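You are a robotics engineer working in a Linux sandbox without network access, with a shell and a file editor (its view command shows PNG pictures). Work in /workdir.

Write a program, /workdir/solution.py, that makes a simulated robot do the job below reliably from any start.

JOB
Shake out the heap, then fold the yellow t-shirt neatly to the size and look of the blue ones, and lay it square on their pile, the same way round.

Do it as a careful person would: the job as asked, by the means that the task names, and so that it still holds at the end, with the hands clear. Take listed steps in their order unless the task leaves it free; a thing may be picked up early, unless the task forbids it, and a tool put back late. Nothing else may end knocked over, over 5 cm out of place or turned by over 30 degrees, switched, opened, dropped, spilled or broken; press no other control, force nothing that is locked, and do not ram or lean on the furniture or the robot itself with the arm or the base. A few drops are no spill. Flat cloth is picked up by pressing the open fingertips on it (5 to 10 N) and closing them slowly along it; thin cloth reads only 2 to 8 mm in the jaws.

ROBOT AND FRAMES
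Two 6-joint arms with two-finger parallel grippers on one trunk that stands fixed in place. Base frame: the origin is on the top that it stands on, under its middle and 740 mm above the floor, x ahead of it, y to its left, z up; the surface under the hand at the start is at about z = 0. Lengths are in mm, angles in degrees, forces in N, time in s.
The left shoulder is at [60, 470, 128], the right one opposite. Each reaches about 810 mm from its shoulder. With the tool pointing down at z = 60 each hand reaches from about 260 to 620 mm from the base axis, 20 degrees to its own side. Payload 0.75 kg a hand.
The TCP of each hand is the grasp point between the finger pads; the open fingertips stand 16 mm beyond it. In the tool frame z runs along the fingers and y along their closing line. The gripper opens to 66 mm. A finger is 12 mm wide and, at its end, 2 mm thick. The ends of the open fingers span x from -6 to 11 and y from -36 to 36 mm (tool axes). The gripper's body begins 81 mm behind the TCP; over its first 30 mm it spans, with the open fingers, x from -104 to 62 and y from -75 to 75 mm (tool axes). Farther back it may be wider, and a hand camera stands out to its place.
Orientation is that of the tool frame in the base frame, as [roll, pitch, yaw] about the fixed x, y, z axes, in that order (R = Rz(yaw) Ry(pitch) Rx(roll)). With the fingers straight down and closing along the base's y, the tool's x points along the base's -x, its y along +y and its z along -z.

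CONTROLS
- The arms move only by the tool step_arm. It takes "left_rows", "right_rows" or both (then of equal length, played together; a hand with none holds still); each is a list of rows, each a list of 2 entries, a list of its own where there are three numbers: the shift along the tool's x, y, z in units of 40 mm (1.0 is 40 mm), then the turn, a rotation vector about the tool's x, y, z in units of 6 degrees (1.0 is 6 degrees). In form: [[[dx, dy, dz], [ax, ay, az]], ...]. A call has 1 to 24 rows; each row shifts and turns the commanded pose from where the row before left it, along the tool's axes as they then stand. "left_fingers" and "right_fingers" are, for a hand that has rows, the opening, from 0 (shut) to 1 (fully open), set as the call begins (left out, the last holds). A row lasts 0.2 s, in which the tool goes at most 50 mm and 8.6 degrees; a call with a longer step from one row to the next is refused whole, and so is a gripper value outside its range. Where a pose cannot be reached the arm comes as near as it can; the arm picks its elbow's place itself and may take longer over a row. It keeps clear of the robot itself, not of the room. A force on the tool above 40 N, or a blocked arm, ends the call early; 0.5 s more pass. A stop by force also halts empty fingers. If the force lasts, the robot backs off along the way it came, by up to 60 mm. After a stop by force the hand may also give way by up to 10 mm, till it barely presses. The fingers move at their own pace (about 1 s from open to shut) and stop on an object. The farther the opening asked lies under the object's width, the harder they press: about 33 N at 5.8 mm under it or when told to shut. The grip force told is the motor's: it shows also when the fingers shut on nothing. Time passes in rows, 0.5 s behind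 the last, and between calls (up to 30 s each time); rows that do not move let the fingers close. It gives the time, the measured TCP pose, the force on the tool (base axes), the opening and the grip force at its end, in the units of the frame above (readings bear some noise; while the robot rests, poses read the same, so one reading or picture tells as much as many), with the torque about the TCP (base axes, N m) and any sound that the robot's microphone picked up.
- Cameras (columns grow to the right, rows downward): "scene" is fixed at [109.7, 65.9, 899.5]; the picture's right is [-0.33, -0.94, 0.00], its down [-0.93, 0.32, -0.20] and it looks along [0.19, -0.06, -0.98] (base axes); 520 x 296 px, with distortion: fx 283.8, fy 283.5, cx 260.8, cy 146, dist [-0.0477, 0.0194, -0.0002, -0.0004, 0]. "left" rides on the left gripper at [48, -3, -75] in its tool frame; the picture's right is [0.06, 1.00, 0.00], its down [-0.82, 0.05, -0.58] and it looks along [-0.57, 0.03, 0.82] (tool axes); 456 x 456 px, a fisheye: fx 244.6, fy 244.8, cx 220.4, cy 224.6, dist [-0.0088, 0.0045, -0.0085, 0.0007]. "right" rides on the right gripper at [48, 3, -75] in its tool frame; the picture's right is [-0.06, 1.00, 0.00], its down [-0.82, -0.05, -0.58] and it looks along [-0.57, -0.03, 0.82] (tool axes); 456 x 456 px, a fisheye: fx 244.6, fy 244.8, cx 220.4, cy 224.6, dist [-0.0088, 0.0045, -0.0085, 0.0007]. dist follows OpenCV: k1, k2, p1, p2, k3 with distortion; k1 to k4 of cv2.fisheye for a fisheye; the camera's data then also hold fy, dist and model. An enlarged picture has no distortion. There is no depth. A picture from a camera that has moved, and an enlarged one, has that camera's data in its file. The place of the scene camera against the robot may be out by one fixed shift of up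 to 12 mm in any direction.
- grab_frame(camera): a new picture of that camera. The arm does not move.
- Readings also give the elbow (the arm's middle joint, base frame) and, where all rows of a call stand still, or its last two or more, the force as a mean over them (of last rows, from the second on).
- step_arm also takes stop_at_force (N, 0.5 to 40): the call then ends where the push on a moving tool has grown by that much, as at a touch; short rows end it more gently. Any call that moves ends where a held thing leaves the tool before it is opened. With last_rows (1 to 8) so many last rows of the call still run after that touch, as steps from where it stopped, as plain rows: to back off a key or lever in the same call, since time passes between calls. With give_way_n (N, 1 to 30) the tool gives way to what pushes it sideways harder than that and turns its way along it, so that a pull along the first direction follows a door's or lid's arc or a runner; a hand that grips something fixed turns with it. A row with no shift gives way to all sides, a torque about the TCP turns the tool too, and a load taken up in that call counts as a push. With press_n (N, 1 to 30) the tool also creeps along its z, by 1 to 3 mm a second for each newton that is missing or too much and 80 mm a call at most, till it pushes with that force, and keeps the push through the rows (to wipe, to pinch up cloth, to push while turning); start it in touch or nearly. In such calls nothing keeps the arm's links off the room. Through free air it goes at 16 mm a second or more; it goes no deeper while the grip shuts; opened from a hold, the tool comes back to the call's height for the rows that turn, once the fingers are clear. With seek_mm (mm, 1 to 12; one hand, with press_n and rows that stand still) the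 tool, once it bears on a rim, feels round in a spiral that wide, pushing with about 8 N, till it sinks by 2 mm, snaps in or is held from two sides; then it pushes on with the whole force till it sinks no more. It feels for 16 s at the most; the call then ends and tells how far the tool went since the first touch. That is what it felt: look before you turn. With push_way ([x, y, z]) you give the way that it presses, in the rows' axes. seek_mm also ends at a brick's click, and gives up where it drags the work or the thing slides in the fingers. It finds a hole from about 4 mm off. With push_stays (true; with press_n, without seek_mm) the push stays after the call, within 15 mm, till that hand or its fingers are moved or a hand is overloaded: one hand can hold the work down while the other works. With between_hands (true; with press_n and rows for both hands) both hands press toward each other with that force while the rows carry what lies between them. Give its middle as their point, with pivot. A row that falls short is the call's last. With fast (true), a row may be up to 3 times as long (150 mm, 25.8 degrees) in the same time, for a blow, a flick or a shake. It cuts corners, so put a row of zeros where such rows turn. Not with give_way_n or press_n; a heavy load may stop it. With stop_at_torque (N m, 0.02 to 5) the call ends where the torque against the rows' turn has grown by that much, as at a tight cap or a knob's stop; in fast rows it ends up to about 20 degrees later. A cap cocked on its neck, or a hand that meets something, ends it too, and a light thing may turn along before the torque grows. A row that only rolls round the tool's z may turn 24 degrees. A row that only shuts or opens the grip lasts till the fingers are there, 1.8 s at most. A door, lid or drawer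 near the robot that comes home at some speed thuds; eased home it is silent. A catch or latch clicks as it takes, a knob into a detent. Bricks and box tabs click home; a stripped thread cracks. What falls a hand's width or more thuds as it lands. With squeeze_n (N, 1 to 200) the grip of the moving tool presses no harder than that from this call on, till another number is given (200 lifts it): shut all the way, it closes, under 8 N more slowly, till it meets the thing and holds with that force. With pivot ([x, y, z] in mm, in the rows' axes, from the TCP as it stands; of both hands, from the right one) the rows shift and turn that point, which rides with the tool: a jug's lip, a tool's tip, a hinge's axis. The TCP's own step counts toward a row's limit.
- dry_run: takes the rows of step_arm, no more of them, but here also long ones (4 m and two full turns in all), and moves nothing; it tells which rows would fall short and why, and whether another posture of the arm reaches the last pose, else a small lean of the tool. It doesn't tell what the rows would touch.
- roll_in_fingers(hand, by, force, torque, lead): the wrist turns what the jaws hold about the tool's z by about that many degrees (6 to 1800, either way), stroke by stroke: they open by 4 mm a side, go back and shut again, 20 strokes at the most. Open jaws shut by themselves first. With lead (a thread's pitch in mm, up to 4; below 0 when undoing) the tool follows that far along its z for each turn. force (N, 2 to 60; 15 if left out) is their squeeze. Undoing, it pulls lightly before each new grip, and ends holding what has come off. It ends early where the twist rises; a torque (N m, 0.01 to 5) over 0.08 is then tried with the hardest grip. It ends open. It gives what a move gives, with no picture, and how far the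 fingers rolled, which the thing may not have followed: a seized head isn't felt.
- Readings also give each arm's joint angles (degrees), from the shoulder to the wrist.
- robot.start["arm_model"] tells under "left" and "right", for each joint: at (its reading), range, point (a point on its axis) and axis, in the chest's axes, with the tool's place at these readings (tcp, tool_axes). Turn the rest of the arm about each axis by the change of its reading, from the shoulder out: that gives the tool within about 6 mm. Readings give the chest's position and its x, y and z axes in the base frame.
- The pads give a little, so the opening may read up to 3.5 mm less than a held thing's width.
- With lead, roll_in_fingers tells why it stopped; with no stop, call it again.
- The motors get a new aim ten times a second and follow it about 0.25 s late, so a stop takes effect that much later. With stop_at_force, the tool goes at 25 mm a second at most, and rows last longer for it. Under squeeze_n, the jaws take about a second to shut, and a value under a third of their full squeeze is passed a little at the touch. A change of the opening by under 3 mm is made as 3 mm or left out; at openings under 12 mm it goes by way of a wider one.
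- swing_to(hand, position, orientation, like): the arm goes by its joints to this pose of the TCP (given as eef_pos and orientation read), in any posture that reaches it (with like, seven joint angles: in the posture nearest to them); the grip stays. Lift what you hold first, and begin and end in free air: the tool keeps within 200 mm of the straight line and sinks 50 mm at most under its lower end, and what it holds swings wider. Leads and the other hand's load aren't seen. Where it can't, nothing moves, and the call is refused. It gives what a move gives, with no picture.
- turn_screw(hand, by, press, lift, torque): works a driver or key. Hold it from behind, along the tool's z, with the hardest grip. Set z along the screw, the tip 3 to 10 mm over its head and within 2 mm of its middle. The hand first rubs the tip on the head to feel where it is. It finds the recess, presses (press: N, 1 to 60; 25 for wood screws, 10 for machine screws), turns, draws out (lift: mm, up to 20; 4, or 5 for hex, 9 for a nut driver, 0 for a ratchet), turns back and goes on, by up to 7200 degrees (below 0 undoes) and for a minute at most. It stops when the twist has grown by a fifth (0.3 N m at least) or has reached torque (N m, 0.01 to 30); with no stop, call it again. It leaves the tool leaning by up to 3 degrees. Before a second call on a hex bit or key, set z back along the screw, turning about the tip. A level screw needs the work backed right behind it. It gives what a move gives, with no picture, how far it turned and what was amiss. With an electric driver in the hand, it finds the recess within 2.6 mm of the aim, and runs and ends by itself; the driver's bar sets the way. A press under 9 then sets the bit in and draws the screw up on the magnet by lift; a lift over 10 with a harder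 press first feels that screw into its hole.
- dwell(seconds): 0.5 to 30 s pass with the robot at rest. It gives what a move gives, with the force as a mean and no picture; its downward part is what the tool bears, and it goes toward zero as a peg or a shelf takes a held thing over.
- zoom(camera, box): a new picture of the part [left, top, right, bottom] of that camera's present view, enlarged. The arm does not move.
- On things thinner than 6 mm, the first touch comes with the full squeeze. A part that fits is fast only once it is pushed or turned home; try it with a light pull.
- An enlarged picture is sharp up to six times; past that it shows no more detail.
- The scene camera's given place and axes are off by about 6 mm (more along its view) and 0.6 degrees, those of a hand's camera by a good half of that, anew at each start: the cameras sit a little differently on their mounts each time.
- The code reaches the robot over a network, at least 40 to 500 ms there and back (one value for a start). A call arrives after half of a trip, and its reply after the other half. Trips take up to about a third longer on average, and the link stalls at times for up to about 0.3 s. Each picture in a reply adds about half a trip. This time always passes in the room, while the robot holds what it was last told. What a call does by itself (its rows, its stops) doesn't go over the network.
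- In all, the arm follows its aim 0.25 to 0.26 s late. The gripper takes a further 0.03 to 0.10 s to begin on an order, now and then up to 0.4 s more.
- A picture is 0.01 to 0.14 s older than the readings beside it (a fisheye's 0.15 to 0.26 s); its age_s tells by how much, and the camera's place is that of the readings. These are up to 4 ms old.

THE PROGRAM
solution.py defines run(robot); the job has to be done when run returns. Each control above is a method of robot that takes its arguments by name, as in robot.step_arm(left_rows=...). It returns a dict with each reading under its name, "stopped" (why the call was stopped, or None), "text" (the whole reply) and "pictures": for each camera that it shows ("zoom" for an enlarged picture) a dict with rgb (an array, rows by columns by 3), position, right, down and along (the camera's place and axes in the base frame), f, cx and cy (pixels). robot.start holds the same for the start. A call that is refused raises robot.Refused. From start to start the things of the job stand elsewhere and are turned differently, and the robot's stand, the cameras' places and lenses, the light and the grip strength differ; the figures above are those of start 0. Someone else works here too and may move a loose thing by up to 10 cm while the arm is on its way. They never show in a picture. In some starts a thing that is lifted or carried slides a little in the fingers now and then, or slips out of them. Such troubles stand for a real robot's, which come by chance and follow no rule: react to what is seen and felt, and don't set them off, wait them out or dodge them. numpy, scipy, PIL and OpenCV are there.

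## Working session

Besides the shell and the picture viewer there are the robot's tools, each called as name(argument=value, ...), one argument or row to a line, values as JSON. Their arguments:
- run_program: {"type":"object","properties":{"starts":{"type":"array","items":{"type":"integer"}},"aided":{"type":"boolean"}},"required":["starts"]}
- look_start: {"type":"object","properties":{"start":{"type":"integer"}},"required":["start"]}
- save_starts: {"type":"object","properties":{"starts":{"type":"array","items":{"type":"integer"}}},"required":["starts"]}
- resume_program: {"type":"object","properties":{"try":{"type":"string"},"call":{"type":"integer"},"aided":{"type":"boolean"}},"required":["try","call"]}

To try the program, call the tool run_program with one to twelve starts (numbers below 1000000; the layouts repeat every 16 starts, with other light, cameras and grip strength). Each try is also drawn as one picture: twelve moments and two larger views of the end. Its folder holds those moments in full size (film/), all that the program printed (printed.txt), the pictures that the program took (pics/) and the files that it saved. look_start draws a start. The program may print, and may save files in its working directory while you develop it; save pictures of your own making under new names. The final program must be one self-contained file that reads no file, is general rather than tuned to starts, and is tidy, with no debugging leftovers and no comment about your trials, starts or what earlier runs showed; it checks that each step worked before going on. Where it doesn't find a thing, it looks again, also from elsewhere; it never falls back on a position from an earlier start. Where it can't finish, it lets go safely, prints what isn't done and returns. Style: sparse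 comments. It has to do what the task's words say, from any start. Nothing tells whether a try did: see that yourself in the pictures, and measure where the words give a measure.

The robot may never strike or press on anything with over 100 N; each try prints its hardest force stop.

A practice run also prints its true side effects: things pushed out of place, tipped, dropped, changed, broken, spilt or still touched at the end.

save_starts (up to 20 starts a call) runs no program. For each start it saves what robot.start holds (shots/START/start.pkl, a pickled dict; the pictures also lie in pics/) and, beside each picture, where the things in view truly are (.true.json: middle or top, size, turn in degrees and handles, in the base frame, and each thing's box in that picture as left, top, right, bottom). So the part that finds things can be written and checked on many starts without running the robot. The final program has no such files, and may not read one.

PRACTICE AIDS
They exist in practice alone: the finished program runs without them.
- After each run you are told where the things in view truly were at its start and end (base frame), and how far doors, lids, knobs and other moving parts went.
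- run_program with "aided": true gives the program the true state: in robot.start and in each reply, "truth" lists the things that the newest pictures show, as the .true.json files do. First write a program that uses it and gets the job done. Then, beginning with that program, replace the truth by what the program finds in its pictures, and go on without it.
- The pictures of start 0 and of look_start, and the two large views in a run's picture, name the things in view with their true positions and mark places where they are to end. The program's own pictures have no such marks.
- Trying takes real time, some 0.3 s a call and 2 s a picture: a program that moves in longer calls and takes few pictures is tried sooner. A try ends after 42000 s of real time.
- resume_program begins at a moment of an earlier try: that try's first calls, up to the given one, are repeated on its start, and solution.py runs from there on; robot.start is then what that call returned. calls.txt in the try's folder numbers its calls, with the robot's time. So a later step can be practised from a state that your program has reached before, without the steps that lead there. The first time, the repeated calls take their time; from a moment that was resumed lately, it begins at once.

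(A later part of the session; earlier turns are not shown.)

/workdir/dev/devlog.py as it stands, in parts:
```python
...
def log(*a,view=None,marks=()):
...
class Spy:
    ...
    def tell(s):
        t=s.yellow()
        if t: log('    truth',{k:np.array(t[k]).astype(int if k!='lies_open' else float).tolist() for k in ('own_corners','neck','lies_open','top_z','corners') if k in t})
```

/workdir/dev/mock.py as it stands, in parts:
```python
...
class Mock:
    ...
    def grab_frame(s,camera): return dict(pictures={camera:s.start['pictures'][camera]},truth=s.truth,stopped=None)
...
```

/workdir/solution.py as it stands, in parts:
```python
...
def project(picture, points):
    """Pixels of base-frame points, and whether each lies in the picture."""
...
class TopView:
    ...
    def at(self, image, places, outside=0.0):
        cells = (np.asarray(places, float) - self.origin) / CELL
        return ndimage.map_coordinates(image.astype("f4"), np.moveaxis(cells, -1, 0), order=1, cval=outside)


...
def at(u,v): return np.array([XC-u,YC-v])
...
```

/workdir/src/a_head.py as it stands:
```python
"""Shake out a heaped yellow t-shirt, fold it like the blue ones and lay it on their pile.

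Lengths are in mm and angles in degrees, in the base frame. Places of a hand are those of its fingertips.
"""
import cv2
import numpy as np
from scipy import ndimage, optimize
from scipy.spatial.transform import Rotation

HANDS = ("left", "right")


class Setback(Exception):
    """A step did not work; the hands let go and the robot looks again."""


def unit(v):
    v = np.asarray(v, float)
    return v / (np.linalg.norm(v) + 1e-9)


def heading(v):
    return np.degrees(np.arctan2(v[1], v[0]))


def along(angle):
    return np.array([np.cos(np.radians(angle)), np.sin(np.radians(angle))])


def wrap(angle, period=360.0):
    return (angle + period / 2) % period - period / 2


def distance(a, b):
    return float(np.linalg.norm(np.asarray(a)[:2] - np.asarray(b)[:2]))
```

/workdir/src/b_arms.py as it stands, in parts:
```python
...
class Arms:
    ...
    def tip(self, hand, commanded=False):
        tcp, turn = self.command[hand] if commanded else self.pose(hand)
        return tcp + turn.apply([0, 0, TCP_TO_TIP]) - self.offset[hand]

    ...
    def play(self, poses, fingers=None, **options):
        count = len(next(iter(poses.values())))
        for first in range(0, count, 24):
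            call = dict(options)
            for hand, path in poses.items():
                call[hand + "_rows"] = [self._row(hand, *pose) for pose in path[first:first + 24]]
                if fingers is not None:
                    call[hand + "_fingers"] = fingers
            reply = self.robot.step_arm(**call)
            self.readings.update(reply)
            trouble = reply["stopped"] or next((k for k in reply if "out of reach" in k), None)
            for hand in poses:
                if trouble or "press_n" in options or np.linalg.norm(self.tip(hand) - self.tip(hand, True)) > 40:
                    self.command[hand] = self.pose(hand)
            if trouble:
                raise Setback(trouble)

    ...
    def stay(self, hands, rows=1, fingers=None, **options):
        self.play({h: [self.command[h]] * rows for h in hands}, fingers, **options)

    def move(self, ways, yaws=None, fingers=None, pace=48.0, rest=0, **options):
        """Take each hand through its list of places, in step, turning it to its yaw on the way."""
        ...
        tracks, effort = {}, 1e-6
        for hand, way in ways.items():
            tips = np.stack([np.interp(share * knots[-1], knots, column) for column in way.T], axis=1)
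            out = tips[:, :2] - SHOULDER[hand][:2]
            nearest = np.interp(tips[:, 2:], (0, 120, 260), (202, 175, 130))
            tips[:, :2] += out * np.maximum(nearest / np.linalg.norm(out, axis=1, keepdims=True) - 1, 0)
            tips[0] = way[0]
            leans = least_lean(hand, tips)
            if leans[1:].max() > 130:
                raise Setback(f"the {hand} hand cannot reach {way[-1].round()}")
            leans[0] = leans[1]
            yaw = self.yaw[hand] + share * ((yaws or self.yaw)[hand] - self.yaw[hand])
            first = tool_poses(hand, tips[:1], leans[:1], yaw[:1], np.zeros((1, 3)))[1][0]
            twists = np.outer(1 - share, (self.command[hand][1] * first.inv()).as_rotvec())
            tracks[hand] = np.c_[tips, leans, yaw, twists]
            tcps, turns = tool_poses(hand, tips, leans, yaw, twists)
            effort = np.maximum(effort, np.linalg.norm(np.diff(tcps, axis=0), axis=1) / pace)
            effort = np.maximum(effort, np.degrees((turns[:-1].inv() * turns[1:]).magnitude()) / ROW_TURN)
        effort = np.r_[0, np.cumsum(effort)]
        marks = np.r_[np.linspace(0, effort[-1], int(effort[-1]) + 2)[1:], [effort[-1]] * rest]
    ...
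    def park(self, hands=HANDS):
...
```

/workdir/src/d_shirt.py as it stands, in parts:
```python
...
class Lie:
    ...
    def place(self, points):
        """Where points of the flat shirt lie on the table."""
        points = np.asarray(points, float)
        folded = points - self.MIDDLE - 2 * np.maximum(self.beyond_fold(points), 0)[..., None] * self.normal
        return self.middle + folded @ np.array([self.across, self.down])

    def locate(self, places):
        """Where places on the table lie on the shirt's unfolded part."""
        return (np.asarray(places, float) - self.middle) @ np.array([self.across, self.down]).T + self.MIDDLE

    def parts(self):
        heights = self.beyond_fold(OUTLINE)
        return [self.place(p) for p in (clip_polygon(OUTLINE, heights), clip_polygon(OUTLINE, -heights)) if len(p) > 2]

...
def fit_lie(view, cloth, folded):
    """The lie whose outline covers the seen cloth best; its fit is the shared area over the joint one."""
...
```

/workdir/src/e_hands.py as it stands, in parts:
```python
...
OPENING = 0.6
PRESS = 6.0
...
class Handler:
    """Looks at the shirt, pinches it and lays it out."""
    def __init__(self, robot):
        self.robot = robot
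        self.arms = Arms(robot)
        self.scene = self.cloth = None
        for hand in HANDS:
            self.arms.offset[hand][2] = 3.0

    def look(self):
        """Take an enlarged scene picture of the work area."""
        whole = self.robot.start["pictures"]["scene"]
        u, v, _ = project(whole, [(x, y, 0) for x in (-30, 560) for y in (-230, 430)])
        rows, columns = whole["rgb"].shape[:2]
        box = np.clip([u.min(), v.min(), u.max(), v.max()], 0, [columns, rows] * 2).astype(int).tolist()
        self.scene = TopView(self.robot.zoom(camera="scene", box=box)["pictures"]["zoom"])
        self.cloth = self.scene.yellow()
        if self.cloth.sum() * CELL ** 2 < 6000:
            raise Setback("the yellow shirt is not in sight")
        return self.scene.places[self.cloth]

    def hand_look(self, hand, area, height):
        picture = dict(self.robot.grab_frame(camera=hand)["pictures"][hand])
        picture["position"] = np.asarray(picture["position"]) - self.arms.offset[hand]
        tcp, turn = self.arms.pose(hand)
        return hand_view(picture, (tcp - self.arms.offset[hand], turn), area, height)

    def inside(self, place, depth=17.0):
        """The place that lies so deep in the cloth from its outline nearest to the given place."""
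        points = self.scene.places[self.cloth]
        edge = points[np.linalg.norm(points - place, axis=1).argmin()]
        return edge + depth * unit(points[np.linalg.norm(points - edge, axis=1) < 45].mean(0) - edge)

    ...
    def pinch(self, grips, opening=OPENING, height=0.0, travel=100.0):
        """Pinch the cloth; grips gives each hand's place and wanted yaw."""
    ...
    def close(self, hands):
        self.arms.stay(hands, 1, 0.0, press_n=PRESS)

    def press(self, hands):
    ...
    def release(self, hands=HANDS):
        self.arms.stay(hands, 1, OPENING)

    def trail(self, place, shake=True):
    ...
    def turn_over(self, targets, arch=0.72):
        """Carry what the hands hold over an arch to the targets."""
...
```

View /workdir/tmp/m.png

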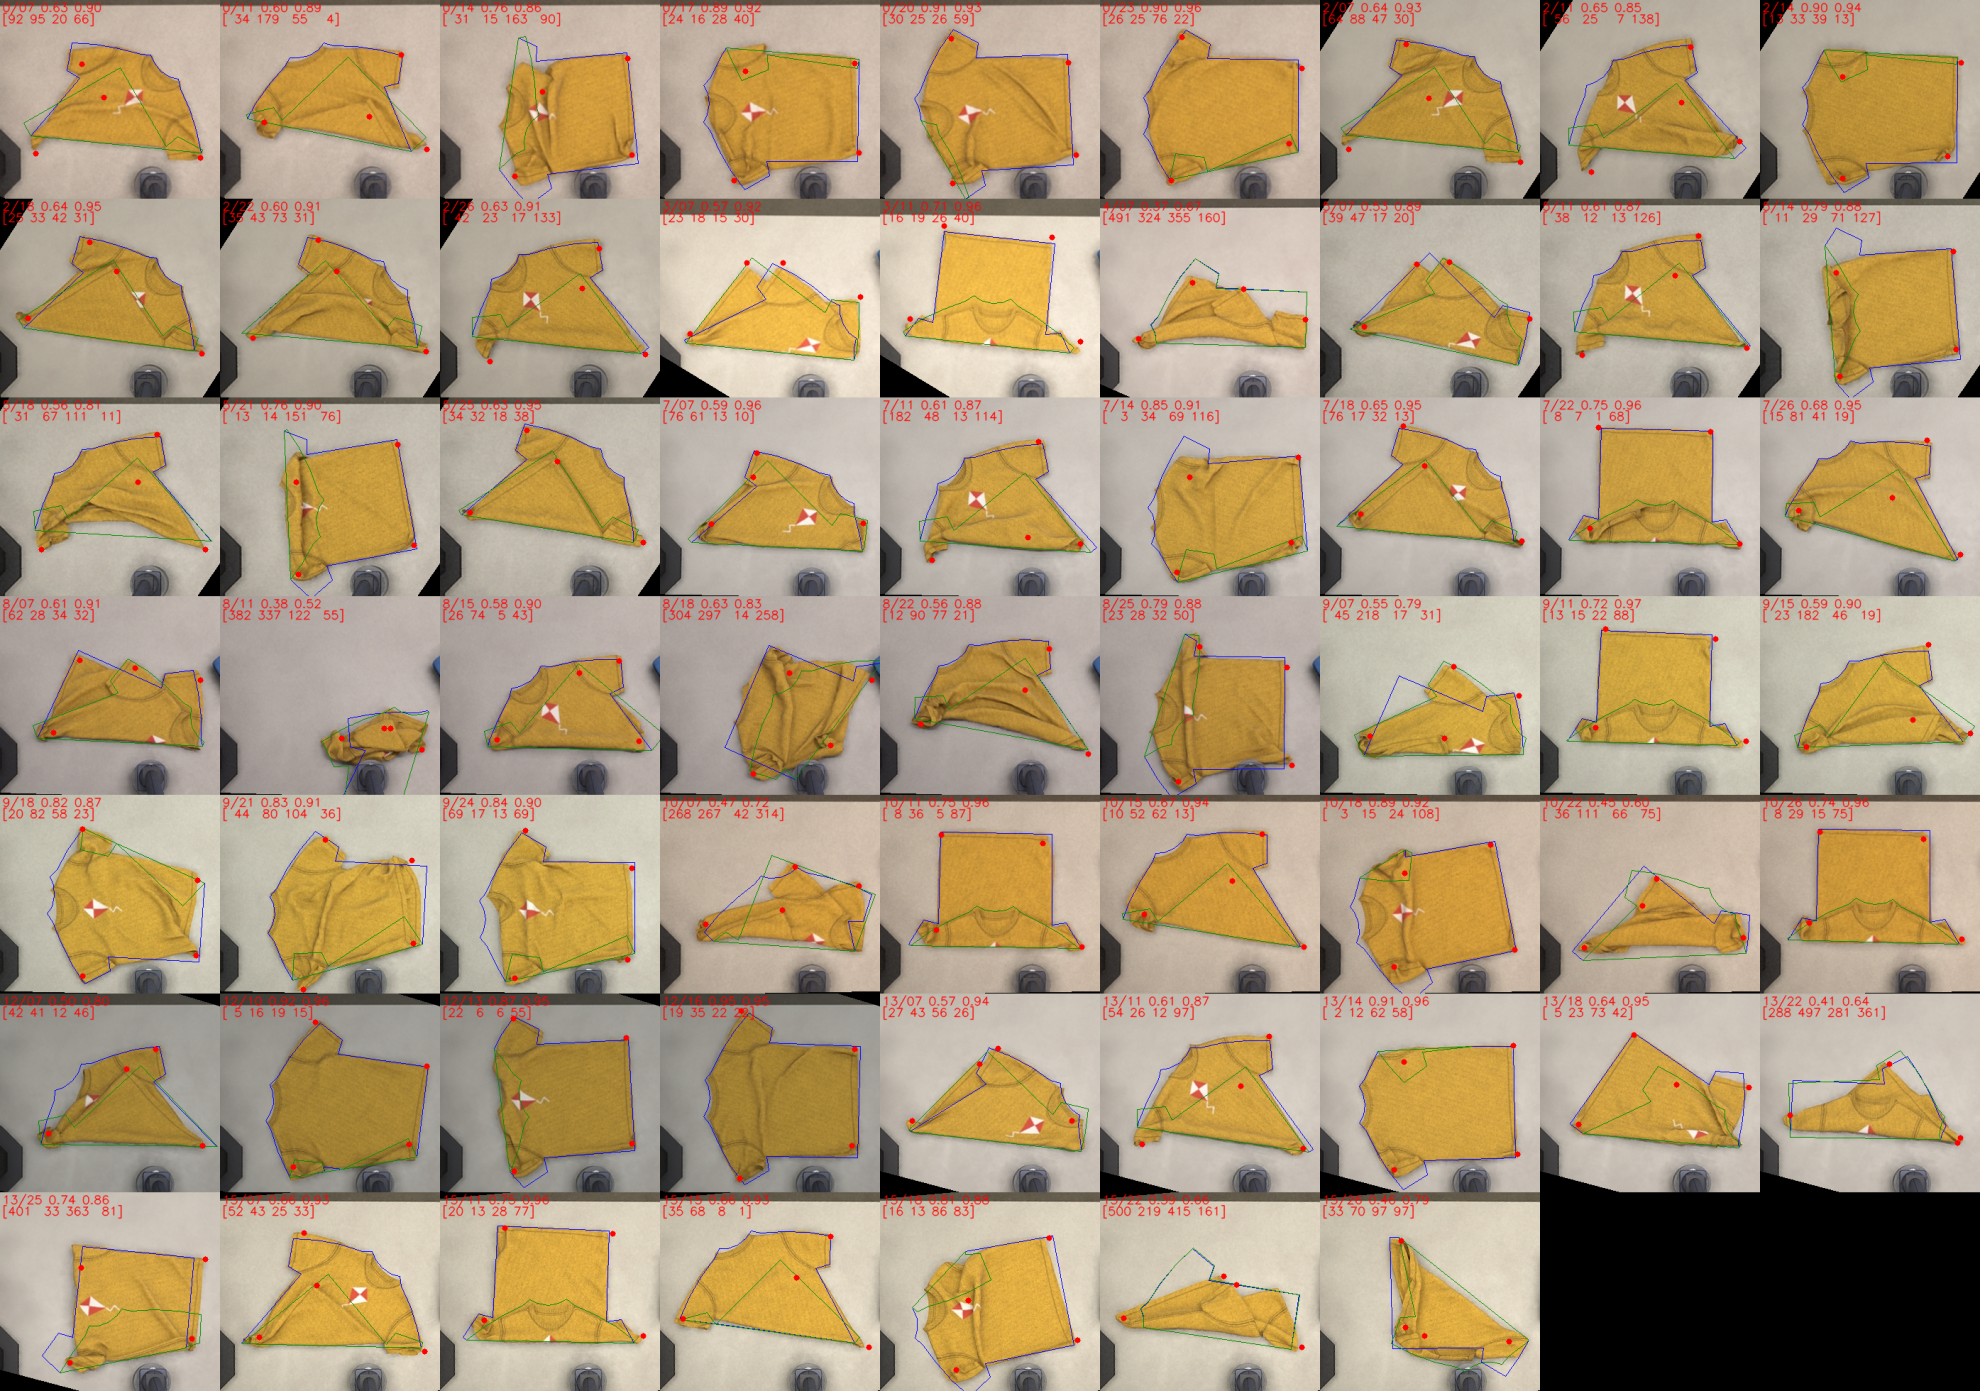

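```bash
cd /workdir; python3 - <<'EOF'
s=open('src/e_hands.py').read()
s=s.replace("""        self.scene = self.cloth = None
""","""        self.scene = self.cloth = None
        self.whole = robot.grab_frame(camera="scene")["pictures"]["scene"]
""")
s=s.replace("""        whole = self.robot.start["pictures"]["scene"]
        u, v, _ = project(whole,""","""        u, v, _ = project(self.whole,""").replace("""whole["rgb"].shape""","""self.whole["rgb"].shape""")
s=s.replace("""        self.arms.stay(hands, 1, 0.0, press_n=PRESS)
""","""        command = self.arms.command
        self.arms.play({h: [(command[h][0] - (0, 0, 2), command[h][1])] * 4 for h in hands}, 0.0)
""")
s=s.replace("""        self.arms.stay(hands, 1, OPENING)
""","""        self.arms.stay(hands, 3, OPENING)
""")
s=s.replace("""                for hand in poses:
""","XX")
open('src/e_hands.py','w').write(s)
s=open('src/b_arms.py').read()
s=s.replace("""            if leans[1:].max() > 130:""","""            if leans[-1] > 130 or leans[len(leans) // 4:].max() > 130:""")
s=s.replace("""            leans[0] = leans[1]
""","""            leans[leans > 130] = leans[leans <= 130][0]
""")
open('src/b_arms.py','w').write(s)
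EOF
cat > dev/xc.py <<'EOF'
def see(H,tag,polys=()):
    P=H.look(); log(tag,'area',int(len(P)*4/100),view=H.scene,marks=polys); H.robot.tell(); return P
def begin(robot,offsets):
    H=Handler(Spy(robot))
    for h,o in zip(HANDS,offsets): H.arms.offset[h]=np.array(o,float)
    return H
def edge_along(H,start,way):
    t=np.arange(0,300,1.); inside=H.scene.at(H.cloth,start+t[:,None]*way)>.5
    return start+way*t[np.argmin(inside)]
def true_pile(H):
    pile=max((t for t in H.robot.truth if 'blue' in t['name']),key=lambda t:t['centre'][2]); return np.array(pile['centre'][:2]),along(pile['yaw']-90)
def pile_view(H,pc,n):
    A=H.arms; A.move({'right':[A.tip('right')+(0,0,70),(*(pc+n*40),270)]},{'right':heading(n)},fingers=1.,rest=1)
    log('pile',pc,n,view=H.hand_look('right',(pc[0]-190,pc[0]+190,pc[1]-190,pc[1]+190),50)); H.robot.tell()
PC,PN=np.array([323.,-369]),along(-18)
EOF
cat > dev/x2.py <<'EOF'
exec(open('/workdir/dev/xc.py').read()) if False else None
def side_fold(H,L,sg,E=91):
    A=H.arms; u=L.across*sg; a=heading(u)
    S=H.inside(L.place(SLEEVE_TIP*(sg,1)),11); K=edge_along(H,L.place([sg*100,420]),u)-u*8
    H.pinch({'left':(S,a+90),'right':(K,a+90)},opening=.4)
    def to(p):
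        d=sg*L.locate(p)[0]; return p-u*(d-(2*E-(d-13)+6))
    H.turn_over({'left':to(S),'right':to(K)}); H.release(); A.park(); see(H,'side')
def run(robot):
    H=begin(robot,[(0,3,3.9),(9,-7,2.6)]); A=H.arms
    H.look(); L=fit_lie(H.scene,H.cloth,False); see(H,'flat',L.parts()); log(L.values,L.fit)
    near=1 if L.across[0]<0 else -1
    side_fold(H,L,near); side_fold(H,L,-near)
    v=L.down; P=H.scene.places[H.cloth]; q=L.locate(P); log('strip',np.percentile(q[:,0],[1,99]),q[:,1].min(),q[:,1].max())
    um=np.median(q[q[:,1]>370,0]); G=edge_along(H,L.place([um,350]),v)-v*8; vg=L.locate(G)[1]-13
    H.pinch({'left':(G,heading(v)+90)},opening=.4)
    F=q[:,1].min()+238
    H.turn_over({'left':L.place([np.median(q[q[:,1]<200,0]),2*F-vg+14])},arch=.8); H.release(['left']); A.park(); P=see(H,'half')
    q=L.locate(P); log('pack',np.percentile(q[:,0],[1,99]),q[:,1].min(),q[:,1].max())
    G=edge_along(H,L.place([np.median(q[:,0]),150]),v)-v*8
    H.pinch({'right':(G,heading(v)+90)},opening=.6,height=4)
    pc,n=PC,PN; turn=wrap(heading(n)-heading(-v)); y=A.yaw['right']+turn
    A.move({'right':[(*(G-v*30),100),(*(G-v*90),200),(*(G-v*150),270)]})
    A.move({'right':[(*(pc-n*125),290)]},{'right':y}); H.robot.grab_frame(camera='scene')
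    A.move({'right':[(*(pc-n*105),258),(*(pc-n*45),232),(*(pc+n*20),175),(*(pc+n*70),110),(*(pc+n*96),56)]},pace=36); H.release(['right'])
    pile_view(H,pc,n)
EOF
sed -i 1d dev/x2.py; cat > dev/build.sh <<'EOF'
#!/bin/bash
cd /workdir; cat src/a_head.py dev/devlog.py src/[b-y]_*.py dev/xc.py dev/$1.py > solution.py
EOF
dev/build.sh x2; python3 dev/mock.py 12
```

```text
numpy/_core/fromnumeric.py:3860: RuntimeWarning: Mean of empty slice.
  return _methods._mean(a, axis=axis, dtype=dtype,
numpy/_core/_methods.py:144: RuntimeWarning: invalid value encountered in scalar divide
  ret = ret.dtype.type(ret / rcount)
Traceback (most recent call last):
  File "/workdir/dev/mock.py", line 33, in <module>
    r=Mock(n); t=time.time(); M.run(r); print('mock done',r.n,'calls',round(r.t),'s; cpu',round(time.time()-t,1))
                              ~~~~~^^^
  File "/workdir/solution.py", line 553, in run
    H.pinch({'left':(G,heading(v)+90)},opening=.4)
    ~~~~~~~^^^^^^^^^^^^^^^^^^^^^^^^^^^^^^^^^^^^^^^
  File "/workdir/solution.py", line 455, in pinch
    arms.move(ways, yaws, opening, rest=1)
    ~~~~~~~~~^^^^^^^^^^^^^^^^^^^^^^^^^^^^^
  File "/workdir/solution.py", line 161, in move
    share = np.linspace(0, 1, int(knots[-1] / 6) + 20)
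                              ~~~^^^^^^^^^^^^^^^
ValueError: cannot convert float NaN to integer
```

```bash
cd /workdir && ls -la . src dev runs | head -100 && cat src/a_head.py src/b_arms.py
```

```text
.:
total 64
drwxr-xr-x  9 agent agent  4096 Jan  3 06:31 .
drwxr-xr-x 22 root  root   4096 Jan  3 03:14 ..
drwxr-xr-x  2 agent agent  4096 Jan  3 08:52 dev
drwxr-xr-x  2 agent agent  4096 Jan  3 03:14 pics
drwxr-xr-x 41 agent agent  4096 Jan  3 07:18 runs
drwxr-xr-x 38 agent agent  4096 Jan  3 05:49 shots
-rw-r--r--  1 agent agent 27115 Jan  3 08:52 solution.py
drwxr-xr-x  2 agent agent  4096 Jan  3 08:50 src
drwxr-xr-x  3 agent agent  4096 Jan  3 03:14 start0
drwxr-xr-x  8 agent agent  4096 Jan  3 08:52 tmp

dev:
total 104
drwxr-xr-x 2 agent agent 4096 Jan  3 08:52 .
drwxr-xr-x 9 agent agent 4096 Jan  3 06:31 ..
-rwxr-xr-x 1 agent agent  106 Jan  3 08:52 build.sh
-rw-r--r-- 1 agent agent 1059 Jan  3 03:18 cam.py
-rw-r--r-- 1 agent agent 2172 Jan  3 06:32 devlog.py
-rw-r--r-- 1 agent agent 1039 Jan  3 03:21 e1.py
-rw-r--r-- 1 agent agent  975 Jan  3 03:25 e2.py
-rw-r--r-- 1 agent agent 1695 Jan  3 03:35 e3.py
-rw-r--r-- 1 agent agent 1270 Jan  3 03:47 e4.py
-rw-r--r-- 1 agent agent 1290 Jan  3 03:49 e5.py
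-rw-r--r-- 1 agent agent 1001 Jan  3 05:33 e6.py
-rw-r--r-- 1 agent agent 2654 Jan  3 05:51 e7.py
-rw-r--r-- 1 agent agent 8560 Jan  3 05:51 lib0.py
-rw-r--r-- 1 agent agent 2509 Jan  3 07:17 mock.py
-rw-r--r-- 1 agent agent 1710 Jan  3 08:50 off.py
-rw-r--r-- 1 agent agent 1144 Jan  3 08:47 rv.py
-rw-r--r-- 1 agent agent 1057 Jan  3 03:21 sheet.py
-rw-r--r-- 1 agent agent 1051 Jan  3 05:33 show.py
-rw-r--r-- 1 agent agent 2647 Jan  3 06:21 t1.py
-rw-r--r-- 1 agent agent 1360 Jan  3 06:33 vs.py
-rw-r--r-- 1 agent agent 4909 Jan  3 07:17 x1.py
-rw-r--r-- 1 agent agent 1649 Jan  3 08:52 x2.py
-rw-r--r-- 1 agent agent  862 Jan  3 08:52 xc.py

runs:
total 164
drwxr-xr-x 41 agent agent 4096 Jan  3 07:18 .
drwxr-xr-x  9 agent agent 4096 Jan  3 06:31 ..
drwxr-xr-x  3 agent agent 4096 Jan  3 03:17 002_start1
drwxr-xr-x  4 agent agent 4096 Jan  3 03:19 003_start0
drwxr-xr-x  4 agent agent 4096 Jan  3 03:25 004_start0
drwxr-xr-x  4 agent agent 4096 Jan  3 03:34 005_start0
drwxr-xr-x  4 agent agent 4096 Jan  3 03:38 006_start0
drwxr-xr-x  4 agent agent 4096 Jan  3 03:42 006_start1
drwxr-xr-x  4 agent agent 4096 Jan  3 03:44 006_start10
drwxr-xr-x  4 agent agent 4096 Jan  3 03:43 006_start11
drwxr-xr-x  4 agent agent 4096 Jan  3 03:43 006_start2
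drwxr-xr-x  4 agent agent 4096 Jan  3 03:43 006_start3
drwxr-xr-x  4 agent agent 4096 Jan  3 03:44 006_start4
drwxr-xr-x  4 agent agent 4096 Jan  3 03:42 006_start5
drwxr-xr-x  4 agent agent 4096 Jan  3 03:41 006_start6
drwxr-xr-x  4 agent agent 4096 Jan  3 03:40 006_start7
drwxr-xr-x  4 agent agent 4096 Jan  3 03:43 006_start8
drwxr-xr-x  4 agent agent 4096 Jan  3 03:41 006_start9
drwxr-xr-x  4 agent agent 4096 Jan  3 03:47 007_start0
drwxr-xr-x  4 agent agent 4096 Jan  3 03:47 007_start1
drwxr-xr-x  4 agent agent 4096 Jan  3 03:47 007_start14
drwxr-xr-x  4 agent agent 4096 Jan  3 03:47 007_start2
drwxr-xr-x  4 agent agent 4096 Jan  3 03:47 007_start3
drwxr-xr-x  4 agent agent 4096 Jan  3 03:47 007_start6
drwxr-xr-x  4 agent agent 4096 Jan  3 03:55 008_start7
drwxr-xr-x  4 agent agent 4096 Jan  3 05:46 009_start7
drwxr-xr-x  4 agent agent 4096 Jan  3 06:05 011_start7
drwxr-xr-x  4 agent agent 4096 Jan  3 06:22 012_start0
drwxr-xr-x  4 agent agent 4096 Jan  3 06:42 013_start12
drwxr-xr-x  4 agent agent 4096 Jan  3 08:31 014_start0
drwxr-xr-x  4 agent agent 4096 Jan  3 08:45 014_start10
drwxr-xr-x  4 agent agent 4096 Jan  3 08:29 014_start12
drwxr-xr-x  4 agent agent 4096 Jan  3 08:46 014_start13
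drwxr-xr-x  4 agent agent 4096 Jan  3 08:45 014_start15
drwxr-xr-x  4 agent agent 4096 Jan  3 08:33 014_start2
drwxr-xr-x  4 agent agent 4096 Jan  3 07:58 014_start3
drwxr-xr-x  4 agent agent 4096 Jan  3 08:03 014_start4
drwxr-xr-x  4 agent agent 4096 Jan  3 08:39 014_start5
drwxr-xr-x  4 agent agent 4096 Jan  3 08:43 014_start7
drwxr-xr-x  4 agent agent 4096 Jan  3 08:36 014_start8
drwxr-xr-x  4 agent agent 4096 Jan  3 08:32 014_start9

src:
total 40
drwxr-xr-x 2 agent agent 4096 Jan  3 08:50 .
drwxr-xr-x 9 agent agent 4096 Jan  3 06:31 ..
-rw-r--r-- 1 agent agent  871 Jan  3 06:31 a_head.py
-rw-r--r-- 1 agent agent 6625 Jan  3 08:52 b_arms.py
-rw-r--r-- 1 agent agent 3290 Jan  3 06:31 c_view.py
-rw-r--r-- 1 agent agent 4296 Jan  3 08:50 d_shirt.py
-rw-r--r-- 1 agent agent 7350 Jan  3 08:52 e_hands.py
"""Shake out a heaped yellow t-shirt, fold it like the blue ones and lay it on their pile.

Lengths are in mm and angles in degrees, in the base frame. Places of a hand are those of its fingertips.
"""
import cv2
import numpy as np
from scipy import ndimage, optimize
from scipy.spatial.transform import Rotation

HANDS = ("left", "right")


class Setback(Exception):
    """A step did not work; the hands let go and the robot looks again."""


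def unit(v):
    v = np.asarray(v, float)
    return v / (np.linalg.norm(v) + 1e-9)


def heading(v):
    return np.degrees(np.arctan2(v[1], v[0]))


def along(angle):
    return np.array([np.cos(np.radians(angle)), np.sin(np.radians(angle))])


def wrap(angle, period=360.0):
    return (angle + period / 2) % period - period / 2


def distance(a, b):
    return float(np.linalg.norm(np.asarray(a)[:2] - np.asarray(b)[:2]))


# ---------------------------------------------------------------- arms

SHOULDER = {"left": np.array([60.0, 470.0, 128.0]), "right": np.array([60.0, -470.0, 128.0])}
UPPER_ARM, FOREARM, WRIST_TO_TIP, TCP_TO_TIP = 306.0, 300.0, 216.0, 16.0
ROW_TURN = 8.2
PARK = {"left": (270.0, 500.0, 170.0), "right": (270.0, -500.0, 210.0)}


def bearing(hand, tips):
    d = np.asarray(tips, float)[..., :2] - SHOULDER[hand][:2]
    return np.degrees(np.arctan2(d[..., 1], d[..., 0]))


def least_lean(hand, tips):
    """How far the tool must lean away from its shoulder to reach each place; 180 where nothing does."""
    d = np.atleast_2d(tips) - SHOULDER[hand]
    lean = np.radians(np.arange(131.0))
    out = np.hypot(d[:, :1], d[:, 1:2]) - WRIST_TO_TIP * np.sin(lean)
    up = d[:, 2:] + WRIST_TO_TIP * np.cos(lean)
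    span = np.hypot(out, up)
    cosine = (UPPER_ARM ** 2 + span ** 2 - FOREARM ** 2) / (2 * UPPER_ARM * span)
    upper = np.arctan2(up, out) + np.arccos(np.clip(cosine, -1, 1))
    fore = np.arctan2(up - UPPER_ARM * np.sin(upper), out - UPPER_ARM * np.cos(upper))
    ok = (span < 586) & (upper > np.radians(13)) & (fore - lean < np.radians(27))
    return np.where(ok.any(1), ok.argmax(1), 180.0)


def tool_poses(hand, tips, leans, yaws, twists):
    """TCP places and tool rotations for rows of fingertip places, leans, yaws and small extra turns."""
    out = bearing(hand, tips)
    turns = Rotation.from_rotvec(twists) * Rotation.from_euler(
        "ZYZ", np.c_[out, 180 - leans, np.clip(out - yaws, -162, 162)], degrees=True)
    return tips - turns.apply([0, 0, TCP_TO_TIP]), turns


class Arms:
    """Moves the fingertips along ways given in the scene camera's frame."""

    def __init__(self, robot):
        self.robot = robot
        self.readings = dict(robot.start)
        self.offset = {h: np.zeros(3) for h in HANDS}
        self.command = {h: self.pose(h) for h in HANDS}
        self.yaw = {h: heading(-self.pose(h)[1].apply([1, 0, 0])) for h in HANDS}

    def pose(self, hand):
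        return (np.array(self.readings[hand + "_eef_pos"], float),
                Rotation.from_euler("xyz", self.readings[hand + "_orientation"], degrees=True))

    def tip(self, hand, commanded=False):
        tcp, turn = self.command[hand] if commanded else self.pose(hand)
        return tcp + turn.apply([0, 0, TCP_TO_TIP]) - self.offset[hand]

    def width(self, hand):
        return self.readings[hand + "_grip_width"]

    def play(self, poses, fingers=None, **options):
        count = len(next(iter(poses.values())))
        for first in range(0, count, 24):
            call = dict(options)
            for hand, path in poses.items():
                call[hand + "_rows"] = [self._row(hand, *pose) for pose in path[first:first + 24]]
                if fingers is not None:
                    call[hand + "_fingers"] = fingers
            reply = self.robot.step_arm(**call)
            self.readings.update(reply)
            trouble = reply["stopped"] or next((k for k in reply if "out of reach" in k), None)
            for hand in poses:
                if trouble or "press_n" in options or np.linalg.norm(self.tip(hand) - self.tip(hand, True)) > 40:
                    self.command[hand] = self.pose(hand)
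            if trouble:
                raise Setback(trouble)

    def _row(self, hand, tcp, turn):
        last_tcp, last_turn = self.command[hand]
        self.command[hand] = (tcp, turn)
        return [(last_turn.inv().apply(tcp - last_tcp) / 40).tolist(),
                ((last_turn.inv() * turn).as_rotvec(degrees=True) / 6).tolist()]

    def stay(self, hands, rows=1, fingers=None, **options):
        self.play({h: [self.command[h]] * rows for h in hands}, fingers, **options)

    def move(self, ways, yaws=None, fingers=None, pace=48.0, rest=0, **options):
        """Take each hand through its list of places, in step, turning it to its yaw on the way."""
        ways = {h: np.vstack([self.tip(h, True), way]) + self.offset[h] for h, way in ways.items()}
        legs = np.max([np.linalg.norm(np.diff(way, axis=0), axis=1) for way in ways.values()], axis=0)
        knots = np.r_[0, np.cumsum(legs + 0.01)]
        share = np.linspace(0, 1, int(knots[-1] / 6) + 20)
        tracks, effort = {}, 1e-6
        for hand, way in ways.items():
            tips = np.stack([np.interp(share * knots[-1], knots, column) for column in way.T], axis=1)
            out = tips[:, :2] - SHOULDER[hand][:2]
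            nearest = np.interp(tips[:, 2:], (0, 120, 260), (202, 175, 130))
            tips[:, :2] += out * np.maximum(nearest / np.linalg.norm(out, axis=1, keepdims=True) - 1, 0)
            tips[0] = way[0]
            leans = least_lean(hand, tips)
            if leans[-1] > 130 or leans[len(leans) // 4:].max() > 130:
                raise Setback(f"the {hand} hand cannot reach {way[-1].round()}")
            leans[leans > 130] = leans[leans <= 130][0]
            yaw = self.yaw[hand] + share * ((yaws or self.yaw)[hand] - self.yaw[hand])
            first = tool_poses(hand, tips[:1], leans[:1], yaw[:1], np.zeros((1, 3)))[1][0]
            twists = np.outer(1 - share, (self.command[hand][1] * first.inv()).as_rotvec())
            tracks[hand] = np.c_[tips, leans, yaw, twists]
            tcps, turns = tool_poses(hand, tips, leans, yaw, twists)
            effort = np.maximum(effort, np.linalg.norm(np.diff(tcps, axis=0), axis=1) / pace)
            effort = np.maximum(effort, np.degrees((turns[:-1].inv() * turns[1:]).magnitude()) / ROW_TURN)
        effort = np.r_[0, np.cumsum(effort)]
        marks = np.r_[np.linspace(0, effort[-1], int(effort[-1]) + 2)[1:], [effort[-1]] * rest]
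        poses = {}
        for hand, track in tracks.items():
            rows = np.stack([np.interp(marks, effort, column) for column in track.T], axis=1)
            tcps, turns = tool_poses(hand, rows[:, :3], rows[:, 3], rows[:, 4], rows[:, 5:])
            poses[hand] = [(tcps[i], turns[i]) for i in range(len(marks))]
            self.yaw[hand] = rows[-1, 4]
        self.play(poses, fingers, **options)

    def shake(self, hands, stroke):
        swings = (0.8, 1.0, 0.2, 0.0, 0.8, 1.0, 0.2, 0.0, 0.0)
        self.play({h: [(self.command[h][0] + k * np.asarray(stroke), self.command[h][1]) for k in swings]
                   for h in hands}, fast=True)

    def park(self, hands=HANDS):
        ways = {}
        for hand in hands:
            x, y, z = self.tip(hand)
            if distance((x, y), PARK[hand]) > 30:
                ways[hand] = [(x, y, max(z, 110)), PARK[hand]]
        if ways:
            self.move(ways, {"left": -30.0, "right": 30.0})
```

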